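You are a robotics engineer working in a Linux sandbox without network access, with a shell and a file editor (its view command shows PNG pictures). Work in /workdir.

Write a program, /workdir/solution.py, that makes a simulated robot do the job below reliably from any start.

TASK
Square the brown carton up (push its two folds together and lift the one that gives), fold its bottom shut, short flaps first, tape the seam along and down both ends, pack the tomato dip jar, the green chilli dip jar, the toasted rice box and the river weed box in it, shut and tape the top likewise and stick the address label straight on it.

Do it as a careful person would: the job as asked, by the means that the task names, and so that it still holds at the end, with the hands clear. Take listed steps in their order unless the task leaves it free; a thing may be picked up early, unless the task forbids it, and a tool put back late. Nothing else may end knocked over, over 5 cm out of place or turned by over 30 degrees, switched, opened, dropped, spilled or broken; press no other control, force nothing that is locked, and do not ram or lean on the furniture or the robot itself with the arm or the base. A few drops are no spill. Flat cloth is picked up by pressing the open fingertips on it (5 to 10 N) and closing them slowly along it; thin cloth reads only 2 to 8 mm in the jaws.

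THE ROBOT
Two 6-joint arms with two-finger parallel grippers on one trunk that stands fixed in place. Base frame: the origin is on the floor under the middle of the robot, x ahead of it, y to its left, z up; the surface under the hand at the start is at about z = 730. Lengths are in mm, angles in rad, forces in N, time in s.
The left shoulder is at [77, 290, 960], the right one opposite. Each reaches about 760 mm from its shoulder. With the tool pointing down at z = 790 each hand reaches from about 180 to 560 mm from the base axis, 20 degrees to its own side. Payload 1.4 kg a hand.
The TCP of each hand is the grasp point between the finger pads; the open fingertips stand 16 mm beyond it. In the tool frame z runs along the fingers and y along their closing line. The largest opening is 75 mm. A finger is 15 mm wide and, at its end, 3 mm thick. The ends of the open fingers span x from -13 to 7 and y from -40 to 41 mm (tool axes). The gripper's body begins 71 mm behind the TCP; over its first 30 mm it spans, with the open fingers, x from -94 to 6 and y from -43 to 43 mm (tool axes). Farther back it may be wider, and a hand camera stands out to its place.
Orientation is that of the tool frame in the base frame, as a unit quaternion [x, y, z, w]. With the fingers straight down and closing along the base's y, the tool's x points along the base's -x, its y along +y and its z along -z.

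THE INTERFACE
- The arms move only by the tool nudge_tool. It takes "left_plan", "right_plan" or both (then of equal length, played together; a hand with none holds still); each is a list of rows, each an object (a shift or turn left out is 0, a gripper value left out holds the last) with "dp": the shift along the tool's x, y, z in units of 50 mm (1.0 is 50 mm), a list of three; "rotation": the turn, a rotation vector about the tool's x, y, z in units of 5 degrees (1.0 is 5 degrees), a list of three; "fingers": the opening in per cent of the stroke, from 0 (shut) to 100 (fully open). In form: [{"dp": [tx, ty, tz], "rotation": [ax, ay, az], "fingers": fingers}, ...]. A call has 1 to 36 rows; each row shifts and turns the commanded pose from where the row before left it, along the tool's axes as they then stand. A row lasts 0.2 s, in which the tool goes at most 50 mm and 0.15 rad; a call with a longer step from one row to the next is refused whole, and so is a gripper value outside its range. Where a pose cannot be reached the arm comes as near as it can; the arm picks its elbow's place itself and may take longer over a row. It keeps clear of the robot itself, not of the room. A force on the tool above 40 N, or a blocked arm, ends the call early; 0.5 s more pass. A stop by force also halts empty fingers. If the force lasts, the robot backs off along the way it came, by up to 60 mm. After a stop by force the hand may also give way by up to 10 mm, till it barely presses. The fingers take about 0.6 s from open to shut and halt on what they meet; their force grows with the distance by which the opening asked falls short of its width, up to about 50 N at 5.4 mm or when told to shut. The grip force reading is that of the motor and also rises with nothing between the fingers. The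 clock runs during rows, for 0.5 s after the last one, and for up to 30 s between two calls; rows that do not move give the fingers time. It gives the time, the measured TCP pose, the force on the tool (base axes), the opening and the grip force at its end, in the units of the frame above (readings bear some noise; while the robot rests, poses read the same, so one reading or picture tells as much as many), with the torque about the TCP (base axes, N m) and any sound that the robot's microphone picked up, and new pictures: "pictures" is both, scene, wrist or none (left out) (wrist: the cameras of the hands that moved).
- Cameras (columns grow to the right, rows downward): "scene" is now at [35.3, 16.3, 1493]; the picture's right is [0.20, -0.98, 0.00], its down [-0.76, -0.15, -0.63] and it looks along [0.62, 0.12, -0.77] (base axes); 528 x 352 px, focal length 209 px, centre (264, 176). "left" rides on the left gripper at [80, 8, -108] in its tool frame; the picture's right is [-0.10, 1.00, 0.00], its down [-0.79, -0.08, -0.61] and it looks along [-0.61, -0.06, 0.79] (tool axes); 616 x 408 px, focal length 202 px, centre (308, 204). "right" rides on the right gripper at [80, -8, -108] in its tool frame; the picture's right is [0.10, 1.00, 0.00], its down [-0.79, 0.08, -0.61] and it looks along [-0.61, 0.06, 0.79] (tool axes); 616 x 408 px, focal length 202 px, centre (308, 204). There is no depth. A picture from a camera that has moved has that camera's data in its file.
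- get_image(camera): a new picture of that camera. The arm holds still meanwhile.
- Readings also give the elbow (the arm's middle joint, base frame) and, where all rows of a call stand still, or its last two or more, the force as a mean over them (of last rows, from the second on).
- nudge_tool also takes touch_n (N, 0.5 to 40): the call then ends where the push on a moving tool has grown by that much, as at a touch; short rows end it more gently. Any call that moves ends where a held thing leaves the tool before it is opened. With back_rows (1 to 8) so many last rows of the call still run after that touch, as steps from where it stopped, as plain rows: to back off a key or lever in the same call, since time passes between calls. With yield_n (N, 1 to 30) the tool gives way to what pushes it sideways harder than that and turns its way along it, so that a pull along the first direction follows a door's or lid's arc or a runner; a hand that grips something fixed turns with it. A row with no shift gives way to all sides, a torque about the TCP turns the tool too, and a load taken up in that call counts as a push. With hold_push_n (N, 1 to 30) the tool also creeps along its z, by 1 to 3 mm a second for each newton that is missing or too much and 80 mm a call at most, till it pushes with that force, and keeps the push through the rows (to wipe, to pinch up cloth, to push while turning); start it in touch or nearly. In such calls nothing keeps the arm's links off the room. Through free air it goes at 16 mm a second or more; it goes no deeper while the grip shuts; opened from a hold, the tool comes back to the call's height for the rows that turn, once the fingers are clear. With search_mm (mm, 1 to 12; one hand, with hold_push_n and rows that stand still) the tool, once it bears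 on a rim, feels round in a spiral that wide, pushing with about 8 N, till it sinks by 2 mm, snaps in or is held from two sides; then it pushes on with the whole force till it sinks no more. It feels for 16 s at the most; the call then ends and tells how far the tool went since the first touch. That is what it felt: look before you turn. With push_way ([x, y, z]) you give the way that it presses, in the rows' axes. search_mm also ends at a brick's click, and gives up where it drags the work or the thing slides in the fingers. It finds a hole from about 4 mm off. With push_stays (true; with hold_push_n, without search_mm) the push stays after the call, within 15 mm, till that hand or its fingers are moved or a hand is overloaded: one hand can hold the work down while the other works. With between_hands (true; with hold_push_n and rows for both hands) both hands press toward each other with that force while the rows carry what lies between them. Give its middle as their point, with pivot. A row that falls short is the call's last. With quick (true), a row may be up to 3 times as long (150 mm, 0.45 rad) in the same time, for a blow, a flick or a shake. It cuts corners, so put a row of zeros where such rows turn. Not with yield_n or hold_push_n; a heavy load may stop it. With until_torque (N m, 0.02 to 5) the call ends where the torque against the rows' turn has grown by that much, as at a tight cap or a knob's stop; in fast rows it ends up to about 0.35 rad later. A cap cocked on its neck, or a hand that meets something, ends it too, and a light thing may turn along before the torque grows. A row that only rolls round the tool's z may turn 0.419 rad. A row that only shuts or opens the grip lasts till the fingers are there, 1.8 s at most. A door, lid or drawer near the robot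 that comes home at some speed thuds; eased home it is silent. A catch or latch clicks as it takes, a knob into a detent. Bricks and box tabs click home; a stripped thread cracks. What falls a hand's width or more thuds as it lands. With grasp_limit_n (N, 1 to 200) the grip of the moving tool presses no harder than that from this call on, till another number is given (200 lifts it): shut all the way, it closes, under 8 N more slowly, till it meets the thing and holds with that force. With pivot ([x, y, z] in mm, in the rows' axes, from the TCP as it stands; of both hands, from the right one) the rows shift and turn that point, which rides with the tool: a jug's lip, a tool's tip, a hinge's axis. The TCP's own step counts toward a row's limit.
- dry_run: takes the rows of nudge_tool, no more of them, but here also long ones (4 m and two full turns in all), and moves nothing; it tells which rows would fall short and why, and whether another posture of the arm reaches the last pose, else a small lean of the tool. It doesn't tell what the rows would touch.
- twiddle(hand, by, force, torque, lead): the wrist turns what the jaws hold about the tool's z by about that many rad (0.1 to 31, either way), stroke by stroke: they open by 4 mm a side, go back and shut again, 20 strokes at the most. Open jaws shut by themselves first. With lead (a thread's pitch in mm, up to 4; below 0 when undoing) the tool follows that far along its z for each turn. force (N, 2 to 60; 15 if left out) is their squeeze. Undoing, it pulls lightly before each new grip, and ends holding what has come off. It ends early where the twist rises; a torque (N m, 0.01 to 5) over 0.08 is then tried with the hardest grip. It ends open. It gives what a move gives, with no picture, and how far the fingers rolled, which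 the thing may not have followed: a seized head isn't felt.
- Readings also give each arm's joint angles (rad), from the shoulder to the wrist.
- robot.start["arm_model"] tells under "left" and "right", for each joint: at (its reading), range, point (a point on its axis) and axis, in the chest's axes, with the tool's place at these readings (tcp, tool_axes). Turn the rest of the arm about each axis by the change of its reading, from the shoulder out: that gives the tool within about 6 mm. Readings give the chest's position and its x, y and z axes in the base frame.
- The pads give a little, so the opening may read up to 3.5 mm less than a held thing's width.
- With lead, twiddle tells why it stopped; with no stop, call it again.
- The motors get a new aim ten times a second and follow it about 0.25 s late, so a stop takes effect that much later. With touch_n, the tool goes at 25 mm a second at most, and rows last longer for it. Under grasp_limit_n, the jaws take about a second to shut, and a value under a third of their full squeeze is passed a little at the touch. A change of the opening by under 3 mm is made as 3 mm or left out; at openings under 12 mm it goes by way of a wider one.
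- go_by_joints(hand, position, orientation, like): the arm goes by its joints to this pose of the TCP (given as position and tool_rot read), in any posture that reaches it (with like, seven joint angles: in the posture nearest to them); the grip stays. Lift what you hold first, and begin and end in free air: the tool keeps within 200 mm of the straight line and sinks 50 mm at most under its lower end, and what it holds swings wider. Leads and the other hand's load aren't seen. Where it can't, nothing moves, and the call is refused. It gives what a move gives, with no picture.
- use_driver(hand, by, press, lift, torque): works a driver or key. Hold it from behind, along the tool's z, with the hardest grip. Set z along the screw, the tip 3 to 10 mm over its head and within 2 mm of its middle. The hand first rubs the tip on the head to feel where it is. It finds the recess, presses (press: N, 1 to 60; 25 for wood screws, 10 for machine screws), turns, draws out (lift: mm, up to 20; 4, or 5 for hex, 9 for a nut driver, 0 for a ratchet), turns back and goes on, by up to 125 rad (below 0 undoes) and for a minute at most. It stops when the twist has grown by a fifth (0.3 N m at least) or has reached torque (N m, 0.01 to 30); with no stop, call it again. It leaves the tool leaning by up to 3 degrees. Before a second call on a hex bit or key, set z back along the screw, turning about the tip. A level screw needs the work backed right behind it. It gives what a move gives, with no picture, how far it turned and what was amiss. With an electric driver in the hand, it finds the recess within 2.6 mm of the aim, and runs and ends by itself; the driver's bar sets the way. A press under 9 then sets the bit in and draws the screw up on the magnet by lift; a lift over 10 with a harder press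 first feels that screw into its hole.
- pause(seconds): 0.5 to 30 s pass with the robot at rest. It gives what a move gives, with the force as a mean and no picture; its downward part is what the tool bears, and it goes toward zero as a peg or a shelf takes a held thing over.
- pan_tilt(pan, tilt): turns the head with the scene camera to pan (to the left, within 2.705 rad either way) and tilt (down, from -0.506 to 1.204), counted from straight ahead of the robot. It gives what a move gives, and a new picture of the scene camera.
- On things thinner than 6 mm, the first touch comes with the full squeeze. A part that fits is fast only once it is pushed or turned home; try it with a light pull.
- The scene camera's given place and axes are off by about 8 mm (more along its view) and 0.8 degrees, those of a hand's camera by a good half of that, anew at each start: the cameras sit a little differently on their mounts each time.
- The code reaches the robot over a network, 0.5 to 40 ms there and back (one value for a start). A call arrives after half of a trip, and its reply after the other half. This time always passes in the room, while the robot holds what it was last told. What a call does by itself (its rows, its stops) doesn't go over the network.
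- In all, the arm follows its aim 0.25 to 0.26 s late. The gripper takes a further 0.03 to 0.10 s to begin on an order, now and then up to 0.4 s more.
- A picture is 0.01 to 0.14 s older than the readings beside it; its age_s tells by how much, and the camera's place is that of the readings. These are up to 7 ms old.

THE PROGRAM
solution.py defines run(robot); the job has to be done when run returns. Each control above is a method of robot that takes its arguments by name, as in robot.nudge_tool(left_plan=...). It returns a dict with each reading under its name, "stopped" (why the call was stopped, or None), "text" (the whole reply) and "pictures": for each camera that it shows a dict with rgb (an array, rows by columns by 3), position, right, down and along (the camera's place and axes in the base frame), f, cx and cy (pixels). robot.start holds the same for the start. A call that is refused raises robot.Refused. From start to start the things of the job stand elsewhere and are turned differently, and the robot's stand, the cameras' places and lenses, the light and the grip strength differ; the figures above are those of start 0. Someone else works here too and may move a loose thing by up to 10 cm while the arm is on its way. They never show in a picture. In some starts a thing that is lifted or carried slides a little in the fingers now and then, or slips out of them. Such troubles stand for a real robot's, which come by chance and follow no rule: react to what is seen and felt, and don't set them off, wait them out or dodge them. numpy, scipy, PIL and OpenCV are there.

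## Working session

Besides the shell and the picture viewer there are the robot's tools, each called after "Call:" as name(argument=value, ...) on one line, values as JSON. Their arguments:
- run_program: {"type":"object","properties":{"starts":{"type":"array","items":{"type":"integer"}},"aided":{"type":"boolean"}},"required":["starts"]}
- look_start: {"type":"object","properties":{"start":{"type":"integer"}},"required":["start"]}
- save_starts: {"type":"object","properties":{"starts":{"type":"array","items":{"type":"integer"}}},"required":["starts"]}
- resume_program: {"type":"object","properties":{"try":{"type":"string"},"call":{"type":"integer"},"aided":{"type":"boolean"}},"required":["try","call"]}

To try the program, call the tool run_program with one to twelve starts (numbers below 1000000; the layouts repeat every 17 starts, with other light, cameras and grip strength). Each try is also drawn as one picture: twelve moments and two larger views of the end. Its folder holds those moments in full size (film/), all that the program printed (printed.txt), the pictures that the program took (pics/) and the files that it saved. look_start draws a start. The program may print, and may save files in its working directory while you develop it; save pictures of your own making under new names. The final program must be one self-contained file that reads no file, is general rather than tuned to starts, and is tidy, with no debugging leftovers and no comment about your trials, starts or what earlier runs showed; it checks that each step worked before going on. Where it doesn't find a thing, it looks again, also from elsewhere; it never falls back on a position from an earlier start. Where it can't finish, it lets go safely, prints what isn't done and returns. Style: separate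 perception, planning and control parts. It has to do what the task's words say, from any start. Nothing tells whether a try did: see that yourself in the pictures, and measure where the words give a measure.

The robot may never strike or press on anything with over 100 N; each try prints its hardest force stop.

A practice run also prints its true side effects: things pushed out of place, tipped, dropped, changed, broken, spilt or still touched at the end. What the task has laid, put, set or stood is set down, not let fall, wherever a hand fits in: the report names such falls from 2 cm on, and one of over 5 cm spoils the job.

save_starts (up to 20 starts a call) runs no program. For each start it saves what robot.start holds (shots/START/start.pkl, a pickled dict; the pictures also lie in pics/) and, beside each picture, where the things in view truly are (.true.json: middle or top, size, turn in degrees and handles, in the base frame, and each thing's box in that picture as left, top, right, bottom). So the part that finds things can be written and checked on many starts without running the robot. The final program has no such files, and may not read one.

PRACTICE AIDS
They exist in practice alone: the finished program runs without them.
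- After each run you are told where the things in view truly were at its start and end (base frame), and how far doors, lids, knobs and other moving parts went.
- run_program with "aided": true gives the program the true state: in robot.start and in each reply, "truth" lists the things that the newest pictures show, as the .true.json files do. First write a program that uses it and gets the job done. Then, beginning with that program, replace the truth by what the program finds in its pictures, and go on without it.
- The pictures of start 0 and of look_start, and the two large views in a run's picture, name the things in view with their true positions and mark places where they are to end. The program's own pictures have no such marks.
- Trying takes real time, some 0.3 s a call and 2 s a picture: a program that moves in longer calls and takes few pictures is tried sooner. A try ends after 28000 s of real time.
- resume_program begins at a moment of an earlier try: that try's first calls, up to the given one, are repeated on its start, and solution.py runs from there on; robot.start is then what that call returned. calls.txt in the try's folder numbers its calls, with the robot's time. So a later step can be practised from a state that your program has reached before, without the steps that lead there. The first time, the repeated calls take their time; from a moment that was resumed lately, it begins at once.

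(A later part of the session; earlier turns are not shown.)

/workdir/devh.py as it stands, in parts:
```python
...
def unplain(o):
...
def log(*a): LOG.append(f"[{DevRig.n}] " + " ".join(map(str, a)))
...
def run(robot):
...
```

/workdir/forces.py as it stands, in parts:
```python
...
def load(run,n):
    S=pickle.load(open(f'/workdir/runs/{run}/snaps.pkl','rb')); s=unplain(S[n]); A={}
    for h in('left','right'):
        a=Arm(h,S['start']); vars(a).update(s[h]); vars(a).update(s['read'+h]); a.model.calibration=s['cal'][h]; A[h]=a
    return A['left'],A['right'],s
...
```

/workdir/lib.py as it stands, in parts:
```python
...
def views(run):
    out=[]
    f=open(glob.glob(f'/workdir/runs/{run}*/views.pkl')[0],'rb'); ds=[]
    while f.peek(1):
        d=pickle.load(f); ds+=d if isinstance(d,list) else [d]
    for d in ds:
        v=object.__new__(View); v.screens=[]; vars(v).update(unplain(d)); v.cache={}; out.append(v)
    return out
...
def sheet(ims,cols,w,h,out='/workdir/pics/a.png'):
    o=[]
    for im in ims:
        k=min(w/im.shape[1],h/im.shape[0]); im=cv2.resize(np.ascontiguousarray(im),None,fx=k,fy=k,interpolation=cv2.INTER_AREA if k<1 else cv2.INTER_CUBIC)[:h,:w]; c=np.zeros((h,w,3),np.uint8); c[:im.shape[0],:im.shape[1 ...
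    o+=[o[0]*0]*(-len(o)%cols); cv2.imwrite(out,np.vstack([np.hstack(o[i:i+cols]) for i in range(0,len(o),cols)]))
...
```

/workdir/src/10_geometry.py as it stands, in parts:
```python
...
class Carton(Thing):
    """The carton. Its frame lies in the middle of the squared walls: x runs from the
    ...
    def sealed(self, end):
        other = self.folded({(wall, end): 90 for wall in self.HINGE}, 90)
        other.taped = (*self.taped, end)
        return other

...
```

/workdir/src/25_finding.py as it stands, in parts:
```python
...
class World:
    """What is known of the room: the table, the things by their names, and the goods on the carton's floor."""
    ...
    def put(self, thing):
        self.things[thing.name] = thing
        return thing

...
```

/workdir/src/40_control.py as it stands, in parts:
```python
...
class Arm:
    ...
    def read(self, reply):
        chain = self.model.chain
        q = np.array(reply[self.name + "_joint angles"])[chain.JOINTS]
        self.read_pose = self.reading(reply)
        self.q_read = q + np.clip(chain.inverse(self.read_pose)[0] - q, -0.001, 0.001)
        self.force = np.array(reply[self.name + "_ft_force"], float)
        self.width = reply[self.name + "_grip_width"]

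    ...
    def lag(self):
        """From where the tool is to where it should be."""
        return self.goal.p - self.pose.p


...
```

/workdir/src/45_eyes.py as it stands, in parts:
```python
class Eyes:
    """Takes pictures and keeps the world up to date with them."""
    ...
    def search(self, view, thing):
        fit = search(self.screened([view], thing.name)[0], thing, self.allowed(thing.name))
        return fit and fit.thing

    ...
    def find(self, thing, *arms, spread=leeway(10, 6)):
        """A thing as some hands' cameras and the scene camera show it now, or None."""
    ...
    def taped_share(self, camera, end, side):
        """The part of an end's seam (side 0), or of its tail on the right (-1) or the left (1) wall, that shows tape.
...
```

View /workdir/pics/a.png

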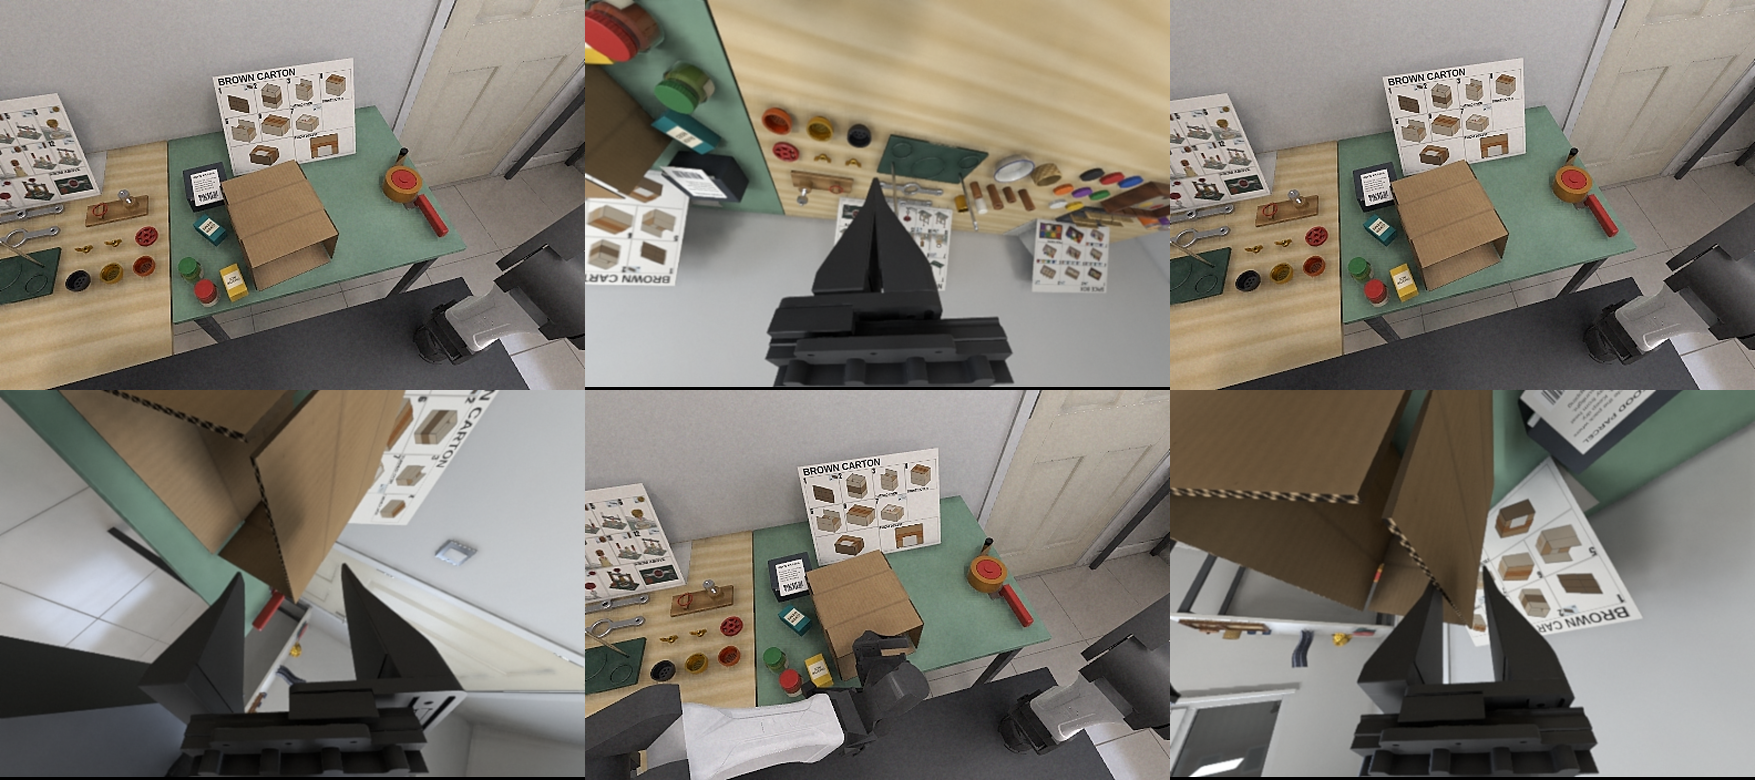

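```bash
cd /workdir && grep -n "river" runs/122_start44/log.txt | head -5 | cut -c1-200; n=$(grep -n "== fold1" runs/122_start49/log.txt | cut -d: -f1); tail -n +$n runs/122_start49/log.txt | grep -v "lag\[" | cut -c1-250 | head -70
```

```text
[346] == fold1
[346] plan stroke 0.1s Stroke(Hold(right <[-62. -16.  27.] x[97. -0. 24.] z[ 24.  -0. -97.]> 55) 82.0)
[346] plan gun_turn 0.2s Hold(right <[-48. -16.  27.] x[-87.   0. -50.] z[ 50.   0. -87.]> 55) <[ 496. -439.  730.] x[77. 64.  0.] z[  0.   0. 100.]>
[350] find ['right'] tape g [ 489. -395.  730.] yaw 20 | moved [-3.  4.  0.] | TRUE [([494.0, -394.0, 759.0], 20.0, 0)]
[366] find ['right'] tape g [ 497. -440.  730.] yaw 40 | moved [ 2. -2.  0.] | TRUE [([502.0, -438.0, 759.0], 40.0, 0)]
[368] find ['right'] tape g [ 498. -437.  730.] yaw 40 | moved [ 1.  3. -0.] | TRUE [([502.0, -438.0, 759.0], 40.0, 0)]
[377] plan shutting 0.0s Touch([70.  0.  0.] z[ 29. -44. -85.] x[-46.  71. -53.])
[380] find ['left'] carton [ 486. -151.  855.] yaw -57 Y[  -1.   -1. -100.] sh 89 Fb=50 Rb=95 Rt=-3 Bb=49 Bt=-4 Lb=79 | moved [3. 2. 0.] | TRUE carton [ 486. -151.  854.] yaw -57 Y[   0.    0. -100.] sh 89 Fb=50 Rb=87 Bb=48 Lb=87
[400] plan check_grip 0.1s True
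[412]    >> heard: rip
[413]    >> heard: rip
[423]    >> heard: rip
[425]    >> heard: rip
[426]    >> heard: rip, rip
[433]    >> heard: rip, rip
[434]    >> heard: rip
[435]    >> heard: rip
[436]    >> heard: rip
[441] plan steadying 0.3s Touch([ 50. -50.   0.] z[ -9. -93. -35.] x[-98.  15. -13.])
[449]    >> heard: rip
[454]    >> right hand out of reach, approached as far as the arm can: row 8 (row 8: the arm would meet the other arm; short by 9.0 mm and 0.035 rad)
[455]    >> right hand out of reach, approached as far as the arm can: row 1 (row 1: the arm would meet the other arm; short by 7.0 mm and 0.035 rad)
[462] !! tape1 Trouble('the roller left its way') tape:3156 lead_gun:3203 roll:3225
[463]    >> right hand out of reach, approached as far as the arm can: row 8 (row 8: the arm would meet the robot's body; short by 7.0 mm and 0.035 rad)
[463]    >> heard: snap
[480] plan pinch 0.1s Touch([108.5 -20.    0. ] z[ 27.  78. -57.] x[-63. -30. -71.]) Touch([-108.5  -20.    -0. ] z[-11. -80. -59.] x[-45. -49.  75.])
[486] find ['right', 'left'] carton [ 483. -154.  855.] yaw -57 Y[  -0.    0. -100.] sh 90 Fb=90 Rb=90 Bb=89 Bt=-7 Lb=90 | moved [ 0.  2. -2.] | TRUE carton [ 484. -152.  854.] yaw -57 Y[   0.    0. -100.] sh 90 Fb=90 Rb=90 Bb=90 Lb=90
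[499] find [] carton [ 485. -135.  854.] yaw -50 Y[   0.   -2. -100.] sh 91 Fb=87 Rb=90 Rt=-3 Bb=88 Bt=-6 Lb=90 Lt=-3 | moved [ 0. -5.  1.] | TRUE carton [ 485. -132.  854.] yaw -49 Y[  -0.   -0. -100.] sh 90 Fb=90 Rb=90 Bb=90 Lb=90
[499] plan stroke 0.0s Stroke(Hold(right <[-62. -16.  27.] x[94. -0. 34.] z[ 34.  -0. -94.]> 55) 74.0)
[503] find ['right'] tape g [ 500. -438.  730.] yaw 39 | moved [ 1. -1.  0.] | TRUE [([503.0, -436.0, 759.0], 39.0, 0)]
[512] plan shutting 0.0s Touch([70.  0.  0.] z[ 34. -40. -85.] x[-55.  65. -53.])
[515] find ['left'] carton [ 484. -132.  856.] yaw -49 Y[  -0.   -1. -100.] sh 90 Fb=90 Rb=89 Rt=-5 Bb=91 Bt=-5 Lb=90 | moved [-1.  3.  1.] | TRUE carton [ 485. -132.  854.] yaw -49 Y[  -0.   -0. -100.] sh 90 Fb=90 Bb=90 Lb=90
[532] plan check_grip 0.1s True
[545]    >> heard: rip
[546]    >> heard: rip
[555]    >> heard: rip
[558]    >> heard: rip
[559]    >> heard: rip, rip
[566]    >> heard: rip
[567]    >> heard: rip, rip
[568]    >> heard: rip
[569]    >> heard: rip
[574] plan steadying 0.2s Touch([ 50. -50.   0.] z[-12. -88. -45.] x[-99.  13.   1.])
[583]    >> heard: rip
[585]    >> heard: rip
[588]    >> heard: snap
[604] find ['right'] tape g [ 500. -437.  730.] yaw 39 | moved [ 2. -0.  0.] | TRUE [([504.0, -435.0, 759.0], 39.0, 0)]
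[606] !! tape1 Trouble('the bottom did not stay shut') tape:3158 check_tape:3165
[614] plan stroke 0.0s Stroke(Hold(right <[-62. -16.  27.] x[94. -0. 34.] z[ 34.  -0. -94.]> 55) 74.0)
[616] find ['right'] tape g [ 501. -436.  730.] yaw 39 | moved [1. 1. 0.] | TRUE [([504.0, -435.0, 759.0], 39.0, 0)]
[624] plan shutting 0.0s Touch([85.  0.  0.] z[ 35. -40. -85.] x[-56.  64. -53.])
[627] find ['left'] carton [ 486. -135.  855.] yaw -49 Y[  -1.   -1. -100.] sh 90 Fb=50 Rb=77 Rt=-6 Bb=55 Bt=-4 Lb=77 | moved [ 1.  2. -1.] | TRUE carton [ 487. -135.  854.] yaw -49 Y[   0.   -0. -100.] sh 90 Fb=90 Bb=90 Lb=90
[646] plan check_grip 0.1s True
[659]    >> heard: rip
[660]    >> heard: rip
[670]    >> heard: rip
[672]    >> heard: rip
[673]    >> heard: rip, rip
[680]    >> heard: rip, rip
[681]    >> heard: rip
[682]    >> heard: rip
[683]    >> heard: rip
[688] plan steadying 0.2s Touch([ 50. -50.   0.] z[-12. -88. -45.] x[-99.  13.   1.])
[697]    >> heard: rip
[699]    >> heard: rip
[702]    >> heard: snap
[718] find ['right'] tape g [ 503. -440.  730.] yaw 38 | moved [ 3. -3.  0.] | TRUE [([506.0, -438.0, 759.0], 38.0, 0)]
[720] !! tape1 Trouble('the bottom did not stay shut') tape:3158 check_tape:3165
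[728] plan stroke 0.0s Stroke(Hold(right <[-62. -16.  27.] x[94. -0. 34.] z[ 34.  -0. -94.]> 55) 74.0)
[730] find ['right'] tape g [ 503. -440.  730.] yaw 38 | moved [0. 1. 0.] | TRUE [([506.0, -438.0, 759.0], 38.0, 0)]
```

```bash
cd /workdir && grep -h "taped_share" runs/122_start*/log.txt | awk '{printf "%s ", $NF} END {print ""}'; cat > /tmp/s.py <<'E'
exec(open('lib.py').read())
import re
ims=[]
for s in (34,35,38,39,41,42,43,47,49):
    V=views(f'122_start{s}'); sn=pickle.load(open(glob.glob(f'runs/122_start{s}/snaps.pkl')[0],'rb'))
    for mark,end in (('fold1','bottom'),('fold2','top')):
        if mark not in sn: continue
        w=World(); vars(w).update(unplain(sn[mark]['world']))
        class R:
            def look(self,c): return self.v
        r=R(); E=Eyes(r,w); out=[]
        sc=[v for v in V if v.name=='scene' and v.n>=sn[mark]['n']-1]
        c0=w['carton']
        neg=[v for v in sc if v.n<=sn[mark]['n']+40][:2]
        nxt={'fold1':'tape1','fold2':'tape2'}[mark]
        pos=[v for v in sc if v.n==606] if s==49 else [v for v in sc if v.n<=sn[nxt]['n']][-1:]
        for tag,vs in (('neg',neg),('pos',pos)):
            for v in vs:
                r.v=v; w.put(c0.sealed(end)); f=E.find(w['carton'],spread=Carton.LOOSE)
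                try: sh=round(E.taped_share('scene',end,0),2)
                except Trouble as e: sh=str(e)
                out.append((tag,v.n,bool(f),sh))
                if s==49: ims.append(v.rgb[90:230,150:330,::-1])
        print(s,end,out)
sheet(ims,3,540,420)
E
python - < /tmp/s.py
```

```text
1.0 1.0 1.0 1.0 1.0 1.0 1.0 1.0 1.0 1.0 1.0 1.0 1.0 1.0 1.0 1.0 1.0 1.0 1.0 1.0 1.0 1.0 1.0 1.0 1.0 1.0 1.0 1.0 1.0 1.0 1.0 1.0 1.0 1.0 1.0 1.0 1.0 1.0 1.0 1.0 1.0 1.0 
34 bottom [('neg', 268, True, 'the tape could not be seen'), ('neg', 303, True, np.float64(0.12)), ('pos', 537, True, np.float64(1.0))]
34 top [('neg', 893, True, 'the tape could not be seen'), ('neg', 910, True, np.float64(0.0)), ('pos', 1015, True, np.float64(1.0))]
35 bottom [('neg', 375, True, 'the tape could not be seen'), ('neg', 415, True, np.float64(0.0)), ('pos', 508, True, np.float64(1.0))]
35 top [('neg', 830, True, 'the tape could not be seen'), ('neg', 846, True, np.float64(0.04)), ('pos', 948, True, np.float64(1.0))]
38 bottom [('neg', 450, True, 'the tape could not be seen'), ('neg', 485, True, np.float64(0.0)), ('pos', 582, True, np.float64(1.0))]
38 top [('neg', 912, True, 'the tape could not be seen'), ('neg', 931, True, np.float64(0.0)), ('pos', 1029, True, np.float64(1.0))]
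39 bottom [('neg', 348, True, 'the tape could not be seen'), ('neg', 382, True, np.float64(0.0)), ('pos', 482, True, np.float64(1.0))]
39 top [('neg', 839, True, 'the tape could not be seen'), ('neg', 854, True, np.float64(0.0)), ('pos', 955, True, np.float64(1.0))]
41 bottom [('neg', 312, True, 'the tape could not be seen'), ('neg', 346, True, np.float64(0.04)), ('pos', 443, True, np.float64(1.0))]
41 top [('neg', 789, True, 'the tape could not be seen'), ('neg', 805, True, np.float64(0.0)), ('pos', 902, True, np.float64(1.0))]
42 bottom [('neg', 341, True, 'the tape could not be seen'), ('neg', 380, True, np.float64(0.0)), ('pos', 478, True, np.float64(1.0))]
43 bottom [('neg', 333, True, 'the tape could not be seen'), ('neg', 368, True, np.float64(0.0)), ('pos', 462, True, np.float64(1.0))]
43 top [('neg', 825, True, 'the tape could not be seen'), ('neg', 843, True, np.float64(0.0)), ('pos', 948, True, np.float64(1.0))]
47 bottom [('neg', 396, True, 'the tape could not be seen'), ('neg', 434, True, np.float64(0.0)), ('pos', 530, True, np.float64(1.0))]
49 bottom [('neg', 346, True, 'the tape could not be seen'), ('neg', 380, True, np.float64(0.08)), ('pos', 606, True, np.float64(1.0))]
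```

View /workdir/pics/a.png

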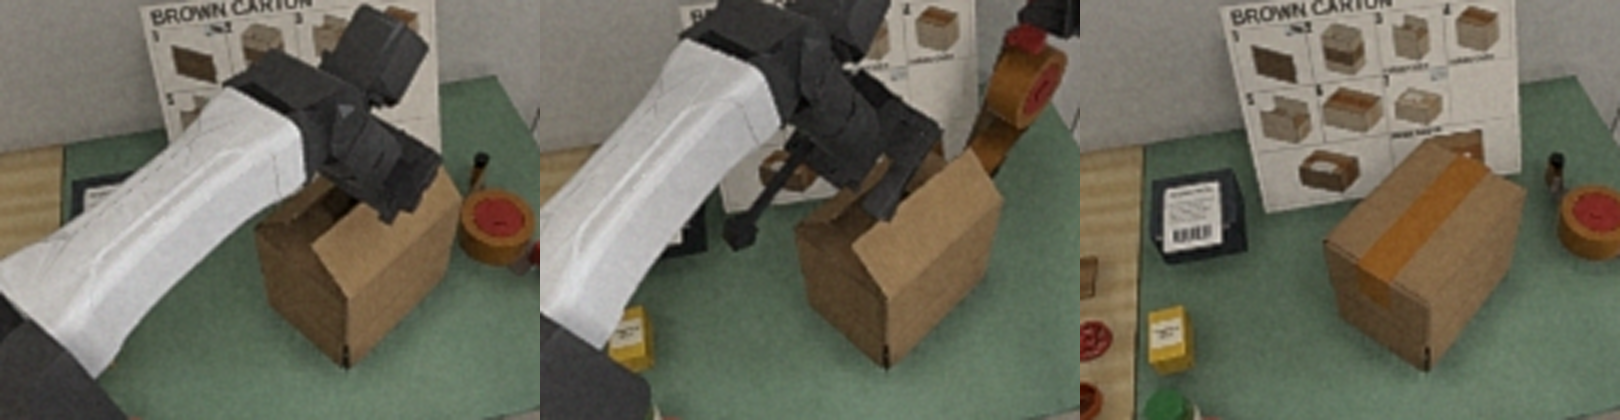

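```bash
cd /workdir && for s in 34 39 47; do echo "=== $s"; grep -B11 "!!" runs/122_start$s/log.txt | cut -c1-290 | head -$([ $s = 34 ] && echo 25 || echo 12); done
```

```text
=== 34
[59]      L [508.  45. 820.] lag[-2.  1.  0.] w74.6
[60] find ['left'] toaste [507.  48. 730.] yaw 135 | moved [1. 2. 0.] | TRUE [([510.0, 51.0, 750.0], -45.0, 0)]
[61]      L [509.  47. 818.] lag[-2.  1.  2.] w74.6
[62]      L [506.  48. 816.] lag[ 2. -1.  4.] w74.6
[63]      L [508.  47. 820.] lag[-0.  0. -0.] w74.6
[64]      L [509.  46. 781.] lag[ -1.   2. -11.] w74.6
[65]      L [505.  49. 769.] lag[ 2. -1.  1.] w74.6
[66]      L [507.  48. 751.] lag[ 0. -0. -1.] w74.6
[67]      L [506.  50. 746.] lag[ 1. -2.  4.] w0.0
[68]      L [506.  50. 746.] lag[ 1. -2.  4.] w74.9
[69]      L [506.  50. 815.] lag[ 2. -2.  5.] w74.9
[69] !! square Trouble('the grip missed the toasted rice box') square_up:2793 make_room:2769 clear:2708 <genexpr>:2708 carry:2751 fetch:2746 pick:2609
--
[378]      L [493. -68. 906.] lag[8. 1. 0.] p[ -5.   3. -10.] F[ 4. -3.  9.] w0.0 R [334. 131. 930.] lag[-3. -3. -3.] p[ 6. -4. -1.] F[-3.  4. -5.] w21.8
[379]    >> right hand out of reach, approached as far as the arm can: row 9 (row 9: the arm would meet the other arm; short by 6.0 mm and 0.017 rad)
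[379]      L [491. -67. 905.] lag[10.  0.  1.] p[-3.  2. -8.] F[ 1. -3.  7.] w0.0 R [356.  96. 976.] lag[ 11. -22.  28.] p[ 4. -2. -1.] F[-2.  3. -4.] w21.8 J0.17@1
[380]    >> right hand out of reach, approached as far as the arm can: row 1 (row 1: the arm would meet the other arm; short by 9.0 mm and 0.035 rad)
[380]      L [491. -66. 905.] lag[10.  0.  1.] p[-3.  2. -8.] F[ 1. -2.  8.] w0.0 R [351.  99. 970.] lag[ 33. -51.  54.] p[ 4. -2. -0.] F[-2.  4. -4.] w21.8 J0.32@1
[381]      L [491. -65. 902.] lag[10. -1.  4.] p[-1.  1. -5.] F[-0.  1.  5.] w0.0 R [349.  95. 961.] lag[ 36. -49.  63.] p[ 2. -1. -0.] F[-2. -2. -4.] w21.8 J0.32@1
[382]      L [492. -66. 902.] lag[ 9. -0.  4.] p[ 0.  0. -2.] F[ 2. -1.  1.] w0.0 R [347.  95. 955.] lag[ 39. -51.  69.] w21.8 J0.32@1
[383]      L [489. -65. 902.] lag[ 3. -1.  1.] w0.0
[384]      L [488. -65. 922.] lag[ 4. -1. 10.] w0.0
[385]      L [237. 430. 990.] lag[-2.  2. -5.] w0.0
[387]      R [326. 127. 951.] lag[ 38. -48.  83.] w21.8 J0.34@1
[387] !! tape1 Trouble('the roller left its way') tape:3156 lead_gun:3203 roll:3225
=== 39
[211]      R [314. -60. 906.] lag[1. 0. 2.] w69.6
[212]      R [314. -60. 906.] lag[1. 0. 2.] w69.6
[213]      R [316. -60. 910.] lag[-1.  0. -1.] w69.6
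[214]      R [316. -58. 909.] lag[-1. -1. -1.] w69.6
[215]      R [353. -86. 882.] lag[-0. -2. -1.] w69.6
[216]      R [362. -87. 915.] lag[ 0. -2.  3.] w29.7
[217]      R [368. -86. 924.] lag[-6. -3. -6.] w2.8
[218]      R [ 564. -182. 1002.] lag[-22.  -9. -40.] w2.8
[219]      R [ 592. -159.  983.] lag[-24. -10. -42.] w2.8
[220]    STOP stopped in row 1 (right hand): the force on the tool passed its limit at 40 N (the readings are from after the stop); the commanded pose is now the measured one
[220]      R [ 576. -170.  961.] lag[0. 0. 0.] w2.4
[220] !! up1 Trouble('a move ended early: stopped in row 1 (right hand): the force on the tool passed its limit at 40 N (the readings are from after the stop); the set_up:2880 upend:2899 stand:2931 settle:2333 move:2245 play:3482 play:2309
=== 47
[268]      R [433. -63. 992.] lag[ 0.  0. -2.] w0.0
[269]      R [434. -63. 991.] lag[-0.  0. -1.] w0.0
[270]      R [435. -63. 979.] lag[-1.  0. -4.] p[-0. -0. -6.] F[-0. -1.  8.] w0.0
[271]      R [453. -93. 971.] lag[ 1. -2. -6.] p[-0. -0. -6.] F[0. 1. 8.] w0.0
[272]      R [ 472. -120.  934.] lag[-3.  1.  3.] p[-0. -0. -6.] F[1. 0. 4.] w0.0
[273]      R [ 471. -126.  890.] lag[ 2. -1.  9.] p[-0. -0. -6.] F[1. 1. 3.] w0.0
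[274]      R [ 466. -113.  979.] lag[-2.  2.  1.] w0.0
[276] find ['right'] carton [ 491. -146.  855.] yaw -54 Y[  -0.   -0. -100.] sh 88 Bb=-6 Lb=52 | moved [ -4. -13.   0.] | TRUE carton [ 491. -147.  854.] yaw -54 Y[   0.    0. -100.] sh 87 Bb=-5 Lb=51
[276] plan crease 0.0s <<run_path>.Arm object at 0x7fb544735310> Touch([-0.  75.  -1.8] z[ 29.  14. -95.] x[-61.  79.  -7.])
[277]      R [ 574. -235.  996.] lag[-18.   0.  -7.] w0.0
[280] find ['right'] carton [ 494. -145.  859.] yaw -54 Y[   0.    0. -100.] sh 87 Bb=-7 Lb=52 | moved [3. 1. 4.] | TRUE carton [ 491. -147.  854.] yaw -54 Y[   0.   -0. -100.] sh 87 Bb=-5 Lb=51
[280] !! fold1 Trouble('the right hand cannot reach a place') fold_flaps:2973 fold_short_flaps:2980 crease_flap:3002 approach:2573 move_all:2498 move:2238 <genexpr>:2238 rows_needed:2268 joints_along:2262
```

```bash
cd /workdir && for f in runs/122_start*/log.txt runs/119_start*/log.txt; do python - "$f" <<'E'
import sys,re
L=open(sys.argv[1]).read().splitlines()
for i,l in enumerate(L):
    if 'plan upend' in l:
        seg=L[i:i+22]; k=[j for j,m in enumerate(seg) if re.search(r'w[23]\.\d',m)]
        f=[m for m in seg if ' find ' in m]
        print(sys.argv[1][5:16], re.search(r'Hold\((\w+)',l)[1][0], l.split('70)')[1][:44] if '70)' in l else l[-60:], '|', f[0].split('carton')[1][:28] if f and 'carton' in f[0] else '', '|', ' '.join(re.search(r'lag(\[.*?\])',seg[j])[1].replace('.','').replace('  ',' ') for j in k[:4]))
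E
done | cut -c1-200
```

```text
122_start34 l  -35.0 <[ 485. -130.  854.] x[ 64. -77.   0. |  [ 474. -106.  809.] yaw -11 | [-8 5 -9] [-11 -1 -37] [ -8  4 -16] [ -7  4 -16]
122_start34 l  -12.0 <[ 485. -130.  780.] x[ 64. -77.   0. |  [ 516. -104.  808.] yaw -48 | [ 1 -2 3] [-1 -2 -2] [-0 -3 0] [ 1 -1 -1]
122_start35 l  -35.0 <[ 445. -105.  854.] x[ 64. -77.   0. |  [ 435. -124.  812.] yaw -88 | [-5 0 -9] [-14 -11 -35] [ -5 -0 -14] [ -6  2 -15]
122_start35 l  -20.0 <[ 485. -130.  780.] x[ 64. -77.   0. |  [ 510. -114.  810.] yaw -50 | [-2 -3 1] [-3 -3 -1] [ 2 -1 -2] [ 1 -0 -2]
122_start36 r  -20.0 <[ 485. -130.  854.] x[-50. -87.   0. |  [445.  16. 809.] yaw -108 Y | [-1 5 0] [-5 5 -3] [-1 2 -1] [ 0 -0 -3]
122_start38 l  -35.0 <[495. -70. 854.] x[ 64. -77.   0.] z |  [430. -92. 811.] yaw -91 Y[ | [-3 3 -7] [-20 -10 -35] [-13 -2 -14] [-10  3 -15]
122_start38 l  -12.0 <[ 495. -130.  780.] x[ 64. -77.   0. |  [ 522. -112.  808.] yaw -50 | [ 0 -2 8] [-3 -4 -1] [-1 -2 -1]
122_start39 r  -35.0 <[ 485. -190.  854.] x[ 64. -77.   0. |  [443. -54. 811.] yaw -92 Y[ | [-6 -3 -6] [-22 -9 -40] [-24 -10 -42] [0 0 0]
122_start39 l  -12.0 <[ 485. -130.  780.] x[ 64. -77.   0. |  [ 519. -135.  808.] yaw -56 | [ 1 -1 8] [ 0 -3 1] [ 2 -2 -1] [ 3 -2 -1]
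122_start40 l  -12.0 <[ 495. -130.  854.] x[ 64. -77.   0. |  [ 509. -151.  810.] yaw -94 | [2 1 2] [-8 -2 -7] [ 1 3 -4] [-0 2 -4]
122_start41 l  -35.0 <[ 485. -130.  854.] x[ 64. -77.   0. |  [ 449. -150.  811.] yaw -10 | [ -1  5 -12] [-16 -4 -38] [-11 -3 -22] [ -7  3 -16]
122_start41 l  -12.0 <[ 485. -130.  780.] x[ 64. -77.   0. |  [ 513. -109.  808.] yaw -46 | [-1 -3 8] [ 1 -3 1] [ 1 -3 1] [-0 -0 1]
122_start42 l  -35.0 <[445. -70. 854.] x[ 64. -77.   0.] z |  [487. -66. 811.] yaw -97 Y[ | [ -4  4 -12] [-10 -11 -32] [ -4  3 -15] [ -5  2 -17]
122_start42 l  -20.0 <[ 485. -130.  780.] x[ 64. -77.   0. |  [ 509. -120.  809.] yaw -53 | [ 1 -1 -4] [-1 -0 -8] [ 0  2 -12] [ -1  2 -13]
122_start43 l  -35.0 <[465. -70. 854.] x[ 64. -77.   0.] z |  [432. -99. 811.] yaw -88 Y[ | [-4 2 -4] [-19 -16 -30] [-12 -2 -15] [-10 -2 -16]
122_start43 l  -12.0 <[ 485. -130.  780.] x[ 64. -77.   0. |  [ 519. -112.  810.] yaw -51 | [ 0 -0 4] [ 0 -3 -1] [ 1 -2 -2] [ 1 -1 -3]
122_start44 l  -35.0 <[445. -70. 854.] x[ 64. -77.   0.] z |  [417. -78. 810.] yaw -81 Y[ | [-2 1 -9] [-14 -11 -29] [-20 -1 -48] [-28  4 -47]
122_start47 l  -35.0 <[ 495. -130.  854.] x[ 64. -77.   0. |  [ 494. -110.  811.] yaw -90 | [-0 6 -7] [ -8 -0 -30] [ -4  1 -11] [ -3  3 -10]
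122_start47 l  -12.0 <[ 495. -130.  780.] x[ 64. -77.   0. |  [ 528. -118.  809.] yaw -49 | [-1 -2 9] [-3 -2 2] [-2 -2 0]
122_start49 r  -35.0 <[ 485. -130.  854.] x[-50. -87.   0. |  [435.  -1. 811.] yaw -101 Y | [-4 4 -4] [-16 11 -20] [-10  6 -15] [-10  4 -16]
119_start18 l  -35.0 <[ 485. -130.  854.] x[ 64. -77.   0. |  [ 439. -131.  813.] yaw -87 | [-2 2 -8] [-13 -5 -36] [ -6 -1 -15] [ -3  1 -15]
119_start20 l  -35.0 <[445. -70. 854.] x[ 64. -77.   0.] z |  [426. -40. 809.] yaw -86 Y[ | [-5 1 -6] [-19 -11 -34] [ -7  1 -14] [ -8  1 -14]
119_start20 l  -20.0 <[ 485. -130.  780.] x[ 64. -77.   0. |  [ 496. -123.  808.] yaw -49 | [ 2 -4 -1] [-2 1 -1] [ 0 4 -6] [-0 3 -6]
119_start21 l  -35.0 <[485. -70. 854.] x[ 64. -77.   0.] z |  [430. -97. 810.] yaw -92 Y[ | [-3 4 -7] [-18 -12 -34] [ -8  0 -16] [ -5  5 -17]
119_start21 l  -20.0 <[ 485. -105.  780.] x[ 64. -77.   0. |  [ 498. -121.  808.] yaw -48 | [ 0 -5 6] [-2 -1 -1] [-1 -1 -4] [-1 0 -3]
119_start25 l  -35.0 <[445. -70. 854.] x[ 64. -77.   0.] z |  [495. -68. 808.] yaw -100 Y | [ -2  3 -10] [-12 -12 -32] [ -8  4 -16] [-10  5 -17]
119_start26 l  -35.0 <[465. -70. 854.] x[ 64. -77.   0.] z |  [431. -96. 812.] yaw -89 Y[ | [-4 4 -8] [-17 -15 -35] [ -7 -1 -19] [ -8  2 -20]
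119_start29 l  -35.0 <[485. -70. 854.] x[ 64. -77.   0.] z |  [420. -51. 808.] yaw -79 Y[ | [-2 3 -8] [-10 -7 -31] [ -5 -0 -19] [ -6  4 -13]
119_start29 l  -12.0 <[ 485. -130.  780.] x[ 64. -77.   0. |  [ 512. -105.  808.] yaw -47 | [ 1 -3 9] [-1 -1 0] [-1 -1 0]
119_start31 l  -28.0 <[ 485. -130.  854.] x[ 64. -77.   0. |  [490. -41. 812.] yaw -107 Y | [-2 2 -7] [-18 -1 -51] [ -7  5 -24] [ -7  5 -24]
119_start31 l  -12.0 <[ 485. -130.  780.] x[ 64. -77.   0. |  [ 508. -108.  810.] yaw -46 | [-0 -3 7] [ 1 -3 1] [ 1 -0 -3] [ 1 -0 -4]
119_start32 l  -55.0 <[445. -70. 854.] x[ 64. -77.   0.] z |  [433.   4. 811.] yaw -102 Y | 
119_start32 l  -55.0 <[405. -70. 854.] x[ 64. -77.   0.] z |  [455.  -1. 811.] yaw -103 Y | 
119_start32 l  -55.0 <[ 485. -130.  854.] x[ 64. -77.   0. |  [491. -10. 811.] yaw -103 Y | [-14  1 -53] [-23 -0 -66] [ -8  8 -38] [0 0 0]
```

```bash
cd /workdir && grep -c "meet the other" runs/119_start*/log.txt runs/122_start*/log.txt | grep -v ":0"; cat > /tmp/s.py <<'E'
exec(open('lib.py').read())
import re
num=lambda s: np.array([float(x) for x in re.findall(r'-?\d+\.?\d*',s)])
for f in sorted(glob.glob('runs/122_start*/log.txt')+glob.glob('runs/119_start*/log.txt')):
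    L=open(f).read().splitlines(); run=f.split('/')[1]; s=int(run.split('start')[1])
    for i,l in enumerate(L):
        if 'plan steadying' not in l: continue
        n=int(l[1:l.index(']')]); c=[m for m in L[:i] if ' find ' in m and 'carton [' in m][-1]; st=[m for m in L[:i] if 'plan stroke' in m][-1]
        clash=any('meet the other' in m for m in L[i:i+22])
        print(run,n,re.search(r'carton (\[.*?\] yaw \S+)',c)[1], st.split('<')[1][:36], st[-6:], l.split('Touch')[1], 'CLASH'*clash)
E
python - < /tmp/s.py
```

```text
runs/119_start29/log.txt:2
runs/122_start34/log.txt:3
runs/122_start39/log.txt:3
runs/122_start43/log.txt:1
runs/122_start49/log.txt:2
119_start20 568 [ 468. -147.  853.] yaw -52 [-62. -16.  27.] x[94. -0. 34.] z[ 3  74.0) ([ 50. -50.   0.] z[-16. -88. -45.] x[-99.  17.   1.]) 
119_start20 1079 [ 484. -139.  779.] yaw -51 [-62. -16.  27.] x[90. -0. 44.] z[ 4  58.0) ([ 50. -50.   0.] z[-13. -88. -45.] x[-99.  14.   1.]) 
119_start21 559 [ 470. -144.  854.] yaw -50 [-62. -16.  27.] x[94. -0. 34.] z[ 3  66.0) ([ 50. -50.   0.] z[-15. -88. -45.] x[-99.  17.   1.]) 
119_start21 1019 [ 490. -136.  779.] yaw -48 [-62. -16.  27.] x[90. -0. 44.] z[ 4  58.0) ([ 50. -50.   0.] z[-12. -88. -45.] x[-99.  13.   1.]) 
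119_start21 1142 [ 491. -135.  780.] yaw -48 [-62. -16.  27.] x[90. -0. 44.] z[ 4  58.0) ([ 50. -50.   0.] z[-12. -88. -45.] x[-99.  13.   1.]) 
119_start21 1264 [ 490. -136.  780.] yaw -48 [-62. -16.  27.] x[90. -0. 44.] z[ 4  58.0) ([ 50. -50.   0.] z[-12. -88. -45.] x[-99.  13.   1.]) 
119_start29 459 [ 470. -151.  853.] yaw -57 [-62. -16.  27.] x[97. -0. 24.] z[ 2  82.0) ([ 50. -50.   0.] z[-11. -93. -35.] x[-98.  17. -13.]) CLASH
119_start29 600 [ 485. -129.  853.] yaw -49 [-62. -16.  27.] x[94. -0. 34.] z[ 3  74.0) ([ 50. -50.   0.] z[-12. -88. -45.] x[-99.  13.   1.]) 
119_start29 1096 [ 496. -132.  778.] yaw -51 [-62. -16.  27.] x[90. -0. 44.] z[ 4  66.0) ([ 50. -50.   0.] z[-11. -88. -45.] x[-99.  12.   1.]) 
119_start29 1221 [ 496. -131.  778.] yaw -52 [-62. -16.  27.] x[90. -0. 44.] z[ 4  66.0) ([ 50. -50.   0.] z[-11. -88. -45.] x[-99.  12.   1.]) 
119_start31 511 [ 484. -132.  855.] yaw -48 [-62. -16.  27.] x[94. -0. 34.] z[ 3  66.0) ([ 50. -50.   0.] z[-12. -88. -45.] x[-99.  13.   1.]) 
119_start31 984 [ 496. -145.  780.] yaw -45 [-62. -16.  27.] x[90. -0. 44.] z[ 4  66.0) ([ 50. -50.   0.] z[-12. -88. -45.] x[-99.  13.   1.]) 
122_start34 368 [ 480. -134.  853.] yaw -57 [-62. -16.  27.] x[97. -0. 24.] z[ 2  82.0) ([ 50. -50.   0.] z[ -8. -93. -35.] x[-98.  13. -13.]) CLASH
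122_start34 505 [ 487. -129.  854.] yaw -50 [-62. -16.  27.] x[94. -0. 34.] z[ 3  74.0) ([ 50. -50.   0.] z[-12. -88. -45.] x[-99.  13.   1.]) 
122_start34 978 [ 489. -131.  779.] yaw -51 [-62. -16.  27.] x[90. -0. 44.] z[ 4  58.0) ([ 50. -50.   0.] z[-12. -88. -45.] x[-99.  13.   1.]) CLASH
122_start35 476 [ 484. -137.  855.] yaw -53 [-62. -16.  27.] x[97. -0. 24.] z[ 2  82.0) ([ 50. -50.   0.] z[-13. -88. -45.] x[-99.  14.   1.]) 
122_start35 912 [ 493. -143.  779.] yaw -50 [-62. -16.  27.] x[90. -0. 44.] z[ 4  66.0) ([ 50. -50.   0.] z[-13. -88. -45.] x[-99.  14.   1.]) 
122_start38 547 [ 493. -136.  854.] yaw -52 [-62. -16.  27.] x[97. -0. 24.] z[ 2  82.0) ([ 50. -50.   0.] z[-12. -88. -45.] x[-99.  13.   1.]) 
122_start38 998 [ 500. -145.  780.] yaw -50 [-62. -16.  27.] x[85. -0. 53.] z[ 5  66.0) ([ 50. -50.   0.] z[-12. -88. -45.] x[-99.  13.   1.]) 
122_start39 448 [ 482. -153.  854.] yaw -57 [-62. -16.  27.] x[97. -0. 24.] z[ 2  82.0) ([ 50. -50.   0.] z[-10. -93. -35.] x[-98.  15. -13.]) CLASH
122_start39 920 [ 495. -124.  778.] yaw -47 [-62. -16.  27.] x[90. -0. 44.] z[ 4  58.0) ([ 50. -50.   0.] z[-11. -88. -45.] x[-99.  11.   1.]) 
122_start41 407 [ 485. -131.  852.] yaw -47 [-62. -16.  27.] x[94. -0. 34.] z[ 3  66.0) ([ 50. -50.   0.] z[-12. -88. -45.] x[-99.  13.   1.]) 
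122_start41 869 [ 488. -134.  779.] yaw -50 [-62. -16.  27.] x[90. -0. 44.] z[ 4  58.0) ([ 50. -50.   0.] z[-12. -88. -45.] x[-99.  13.   1.]) 
122_start42 442 [ 479. -140.  854.] yaw -53 [-62. -16.  27.] x[97. -0. 24.] z[ 2  82.0) ([ 50. -50.   0.] z[-14. -88. -45.] x[-99.  15.   1.]) 
122_start43 428 [ 482. -131.  854.] yaw -53 [-62. -16.  27.] x[97. -0. 24.] z[ 2  74.0) ([ 50. -50.   0.] z[-13. -88. -45.] x[-99.  14.   1.]) CLASH
122_start43 911 [ 487. -137.  780.] yaw -50 [-62. -16.  27.] x[90. -0. 44.] z[ 4  58.0) ([ 50. -50.   0.] z[-13. -88. -45.] x[-99.  14.   1.]) 
122_start47 497 [ 499. -141.  855.] yaw -51 [-62. -16.  27.] x[97. -0. 24.] z[ 2  82.0) ([ 50. -50.   0.] z[-12. -88. -45.] x[-99.  13.   1.]) 
122_start49 441 [ 486. -151.  855.] yaw -57 [-62. -16.  27.] x[97. -0. 24.] z[ 2  82.0) ([ 50. -50.   0.] z[ -9. -93. -35.] x[-98.  15. -13.]) CLASH
122_start49 574 [ 484. -132.  856.] yaw -49 [-62. -16.  27.] x[94. -0. 34.] z[ 3  74.0) ([ 50. -50.   0.] z[-12. -88. -45.] x[-99.  13.   1.]) 
122_start49 688 [ 486. -135.  855.] yaw -49 [-62. -16.  27.] x[94. -0. 34.] z[ 3  74.0) ([ 50. -50.   0.] z[-12. -88. -45.] x[-99.  13.   1.]) 
122_start49 804 [ 485. -136.  854.] yaw -49 [-62. -16.  27.] x[94. -0. 34.] z[ 3  74.0) ([ 50. -50.   0.] z[-13. -88. -45.] x[-99.  14.   1.]) 
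```

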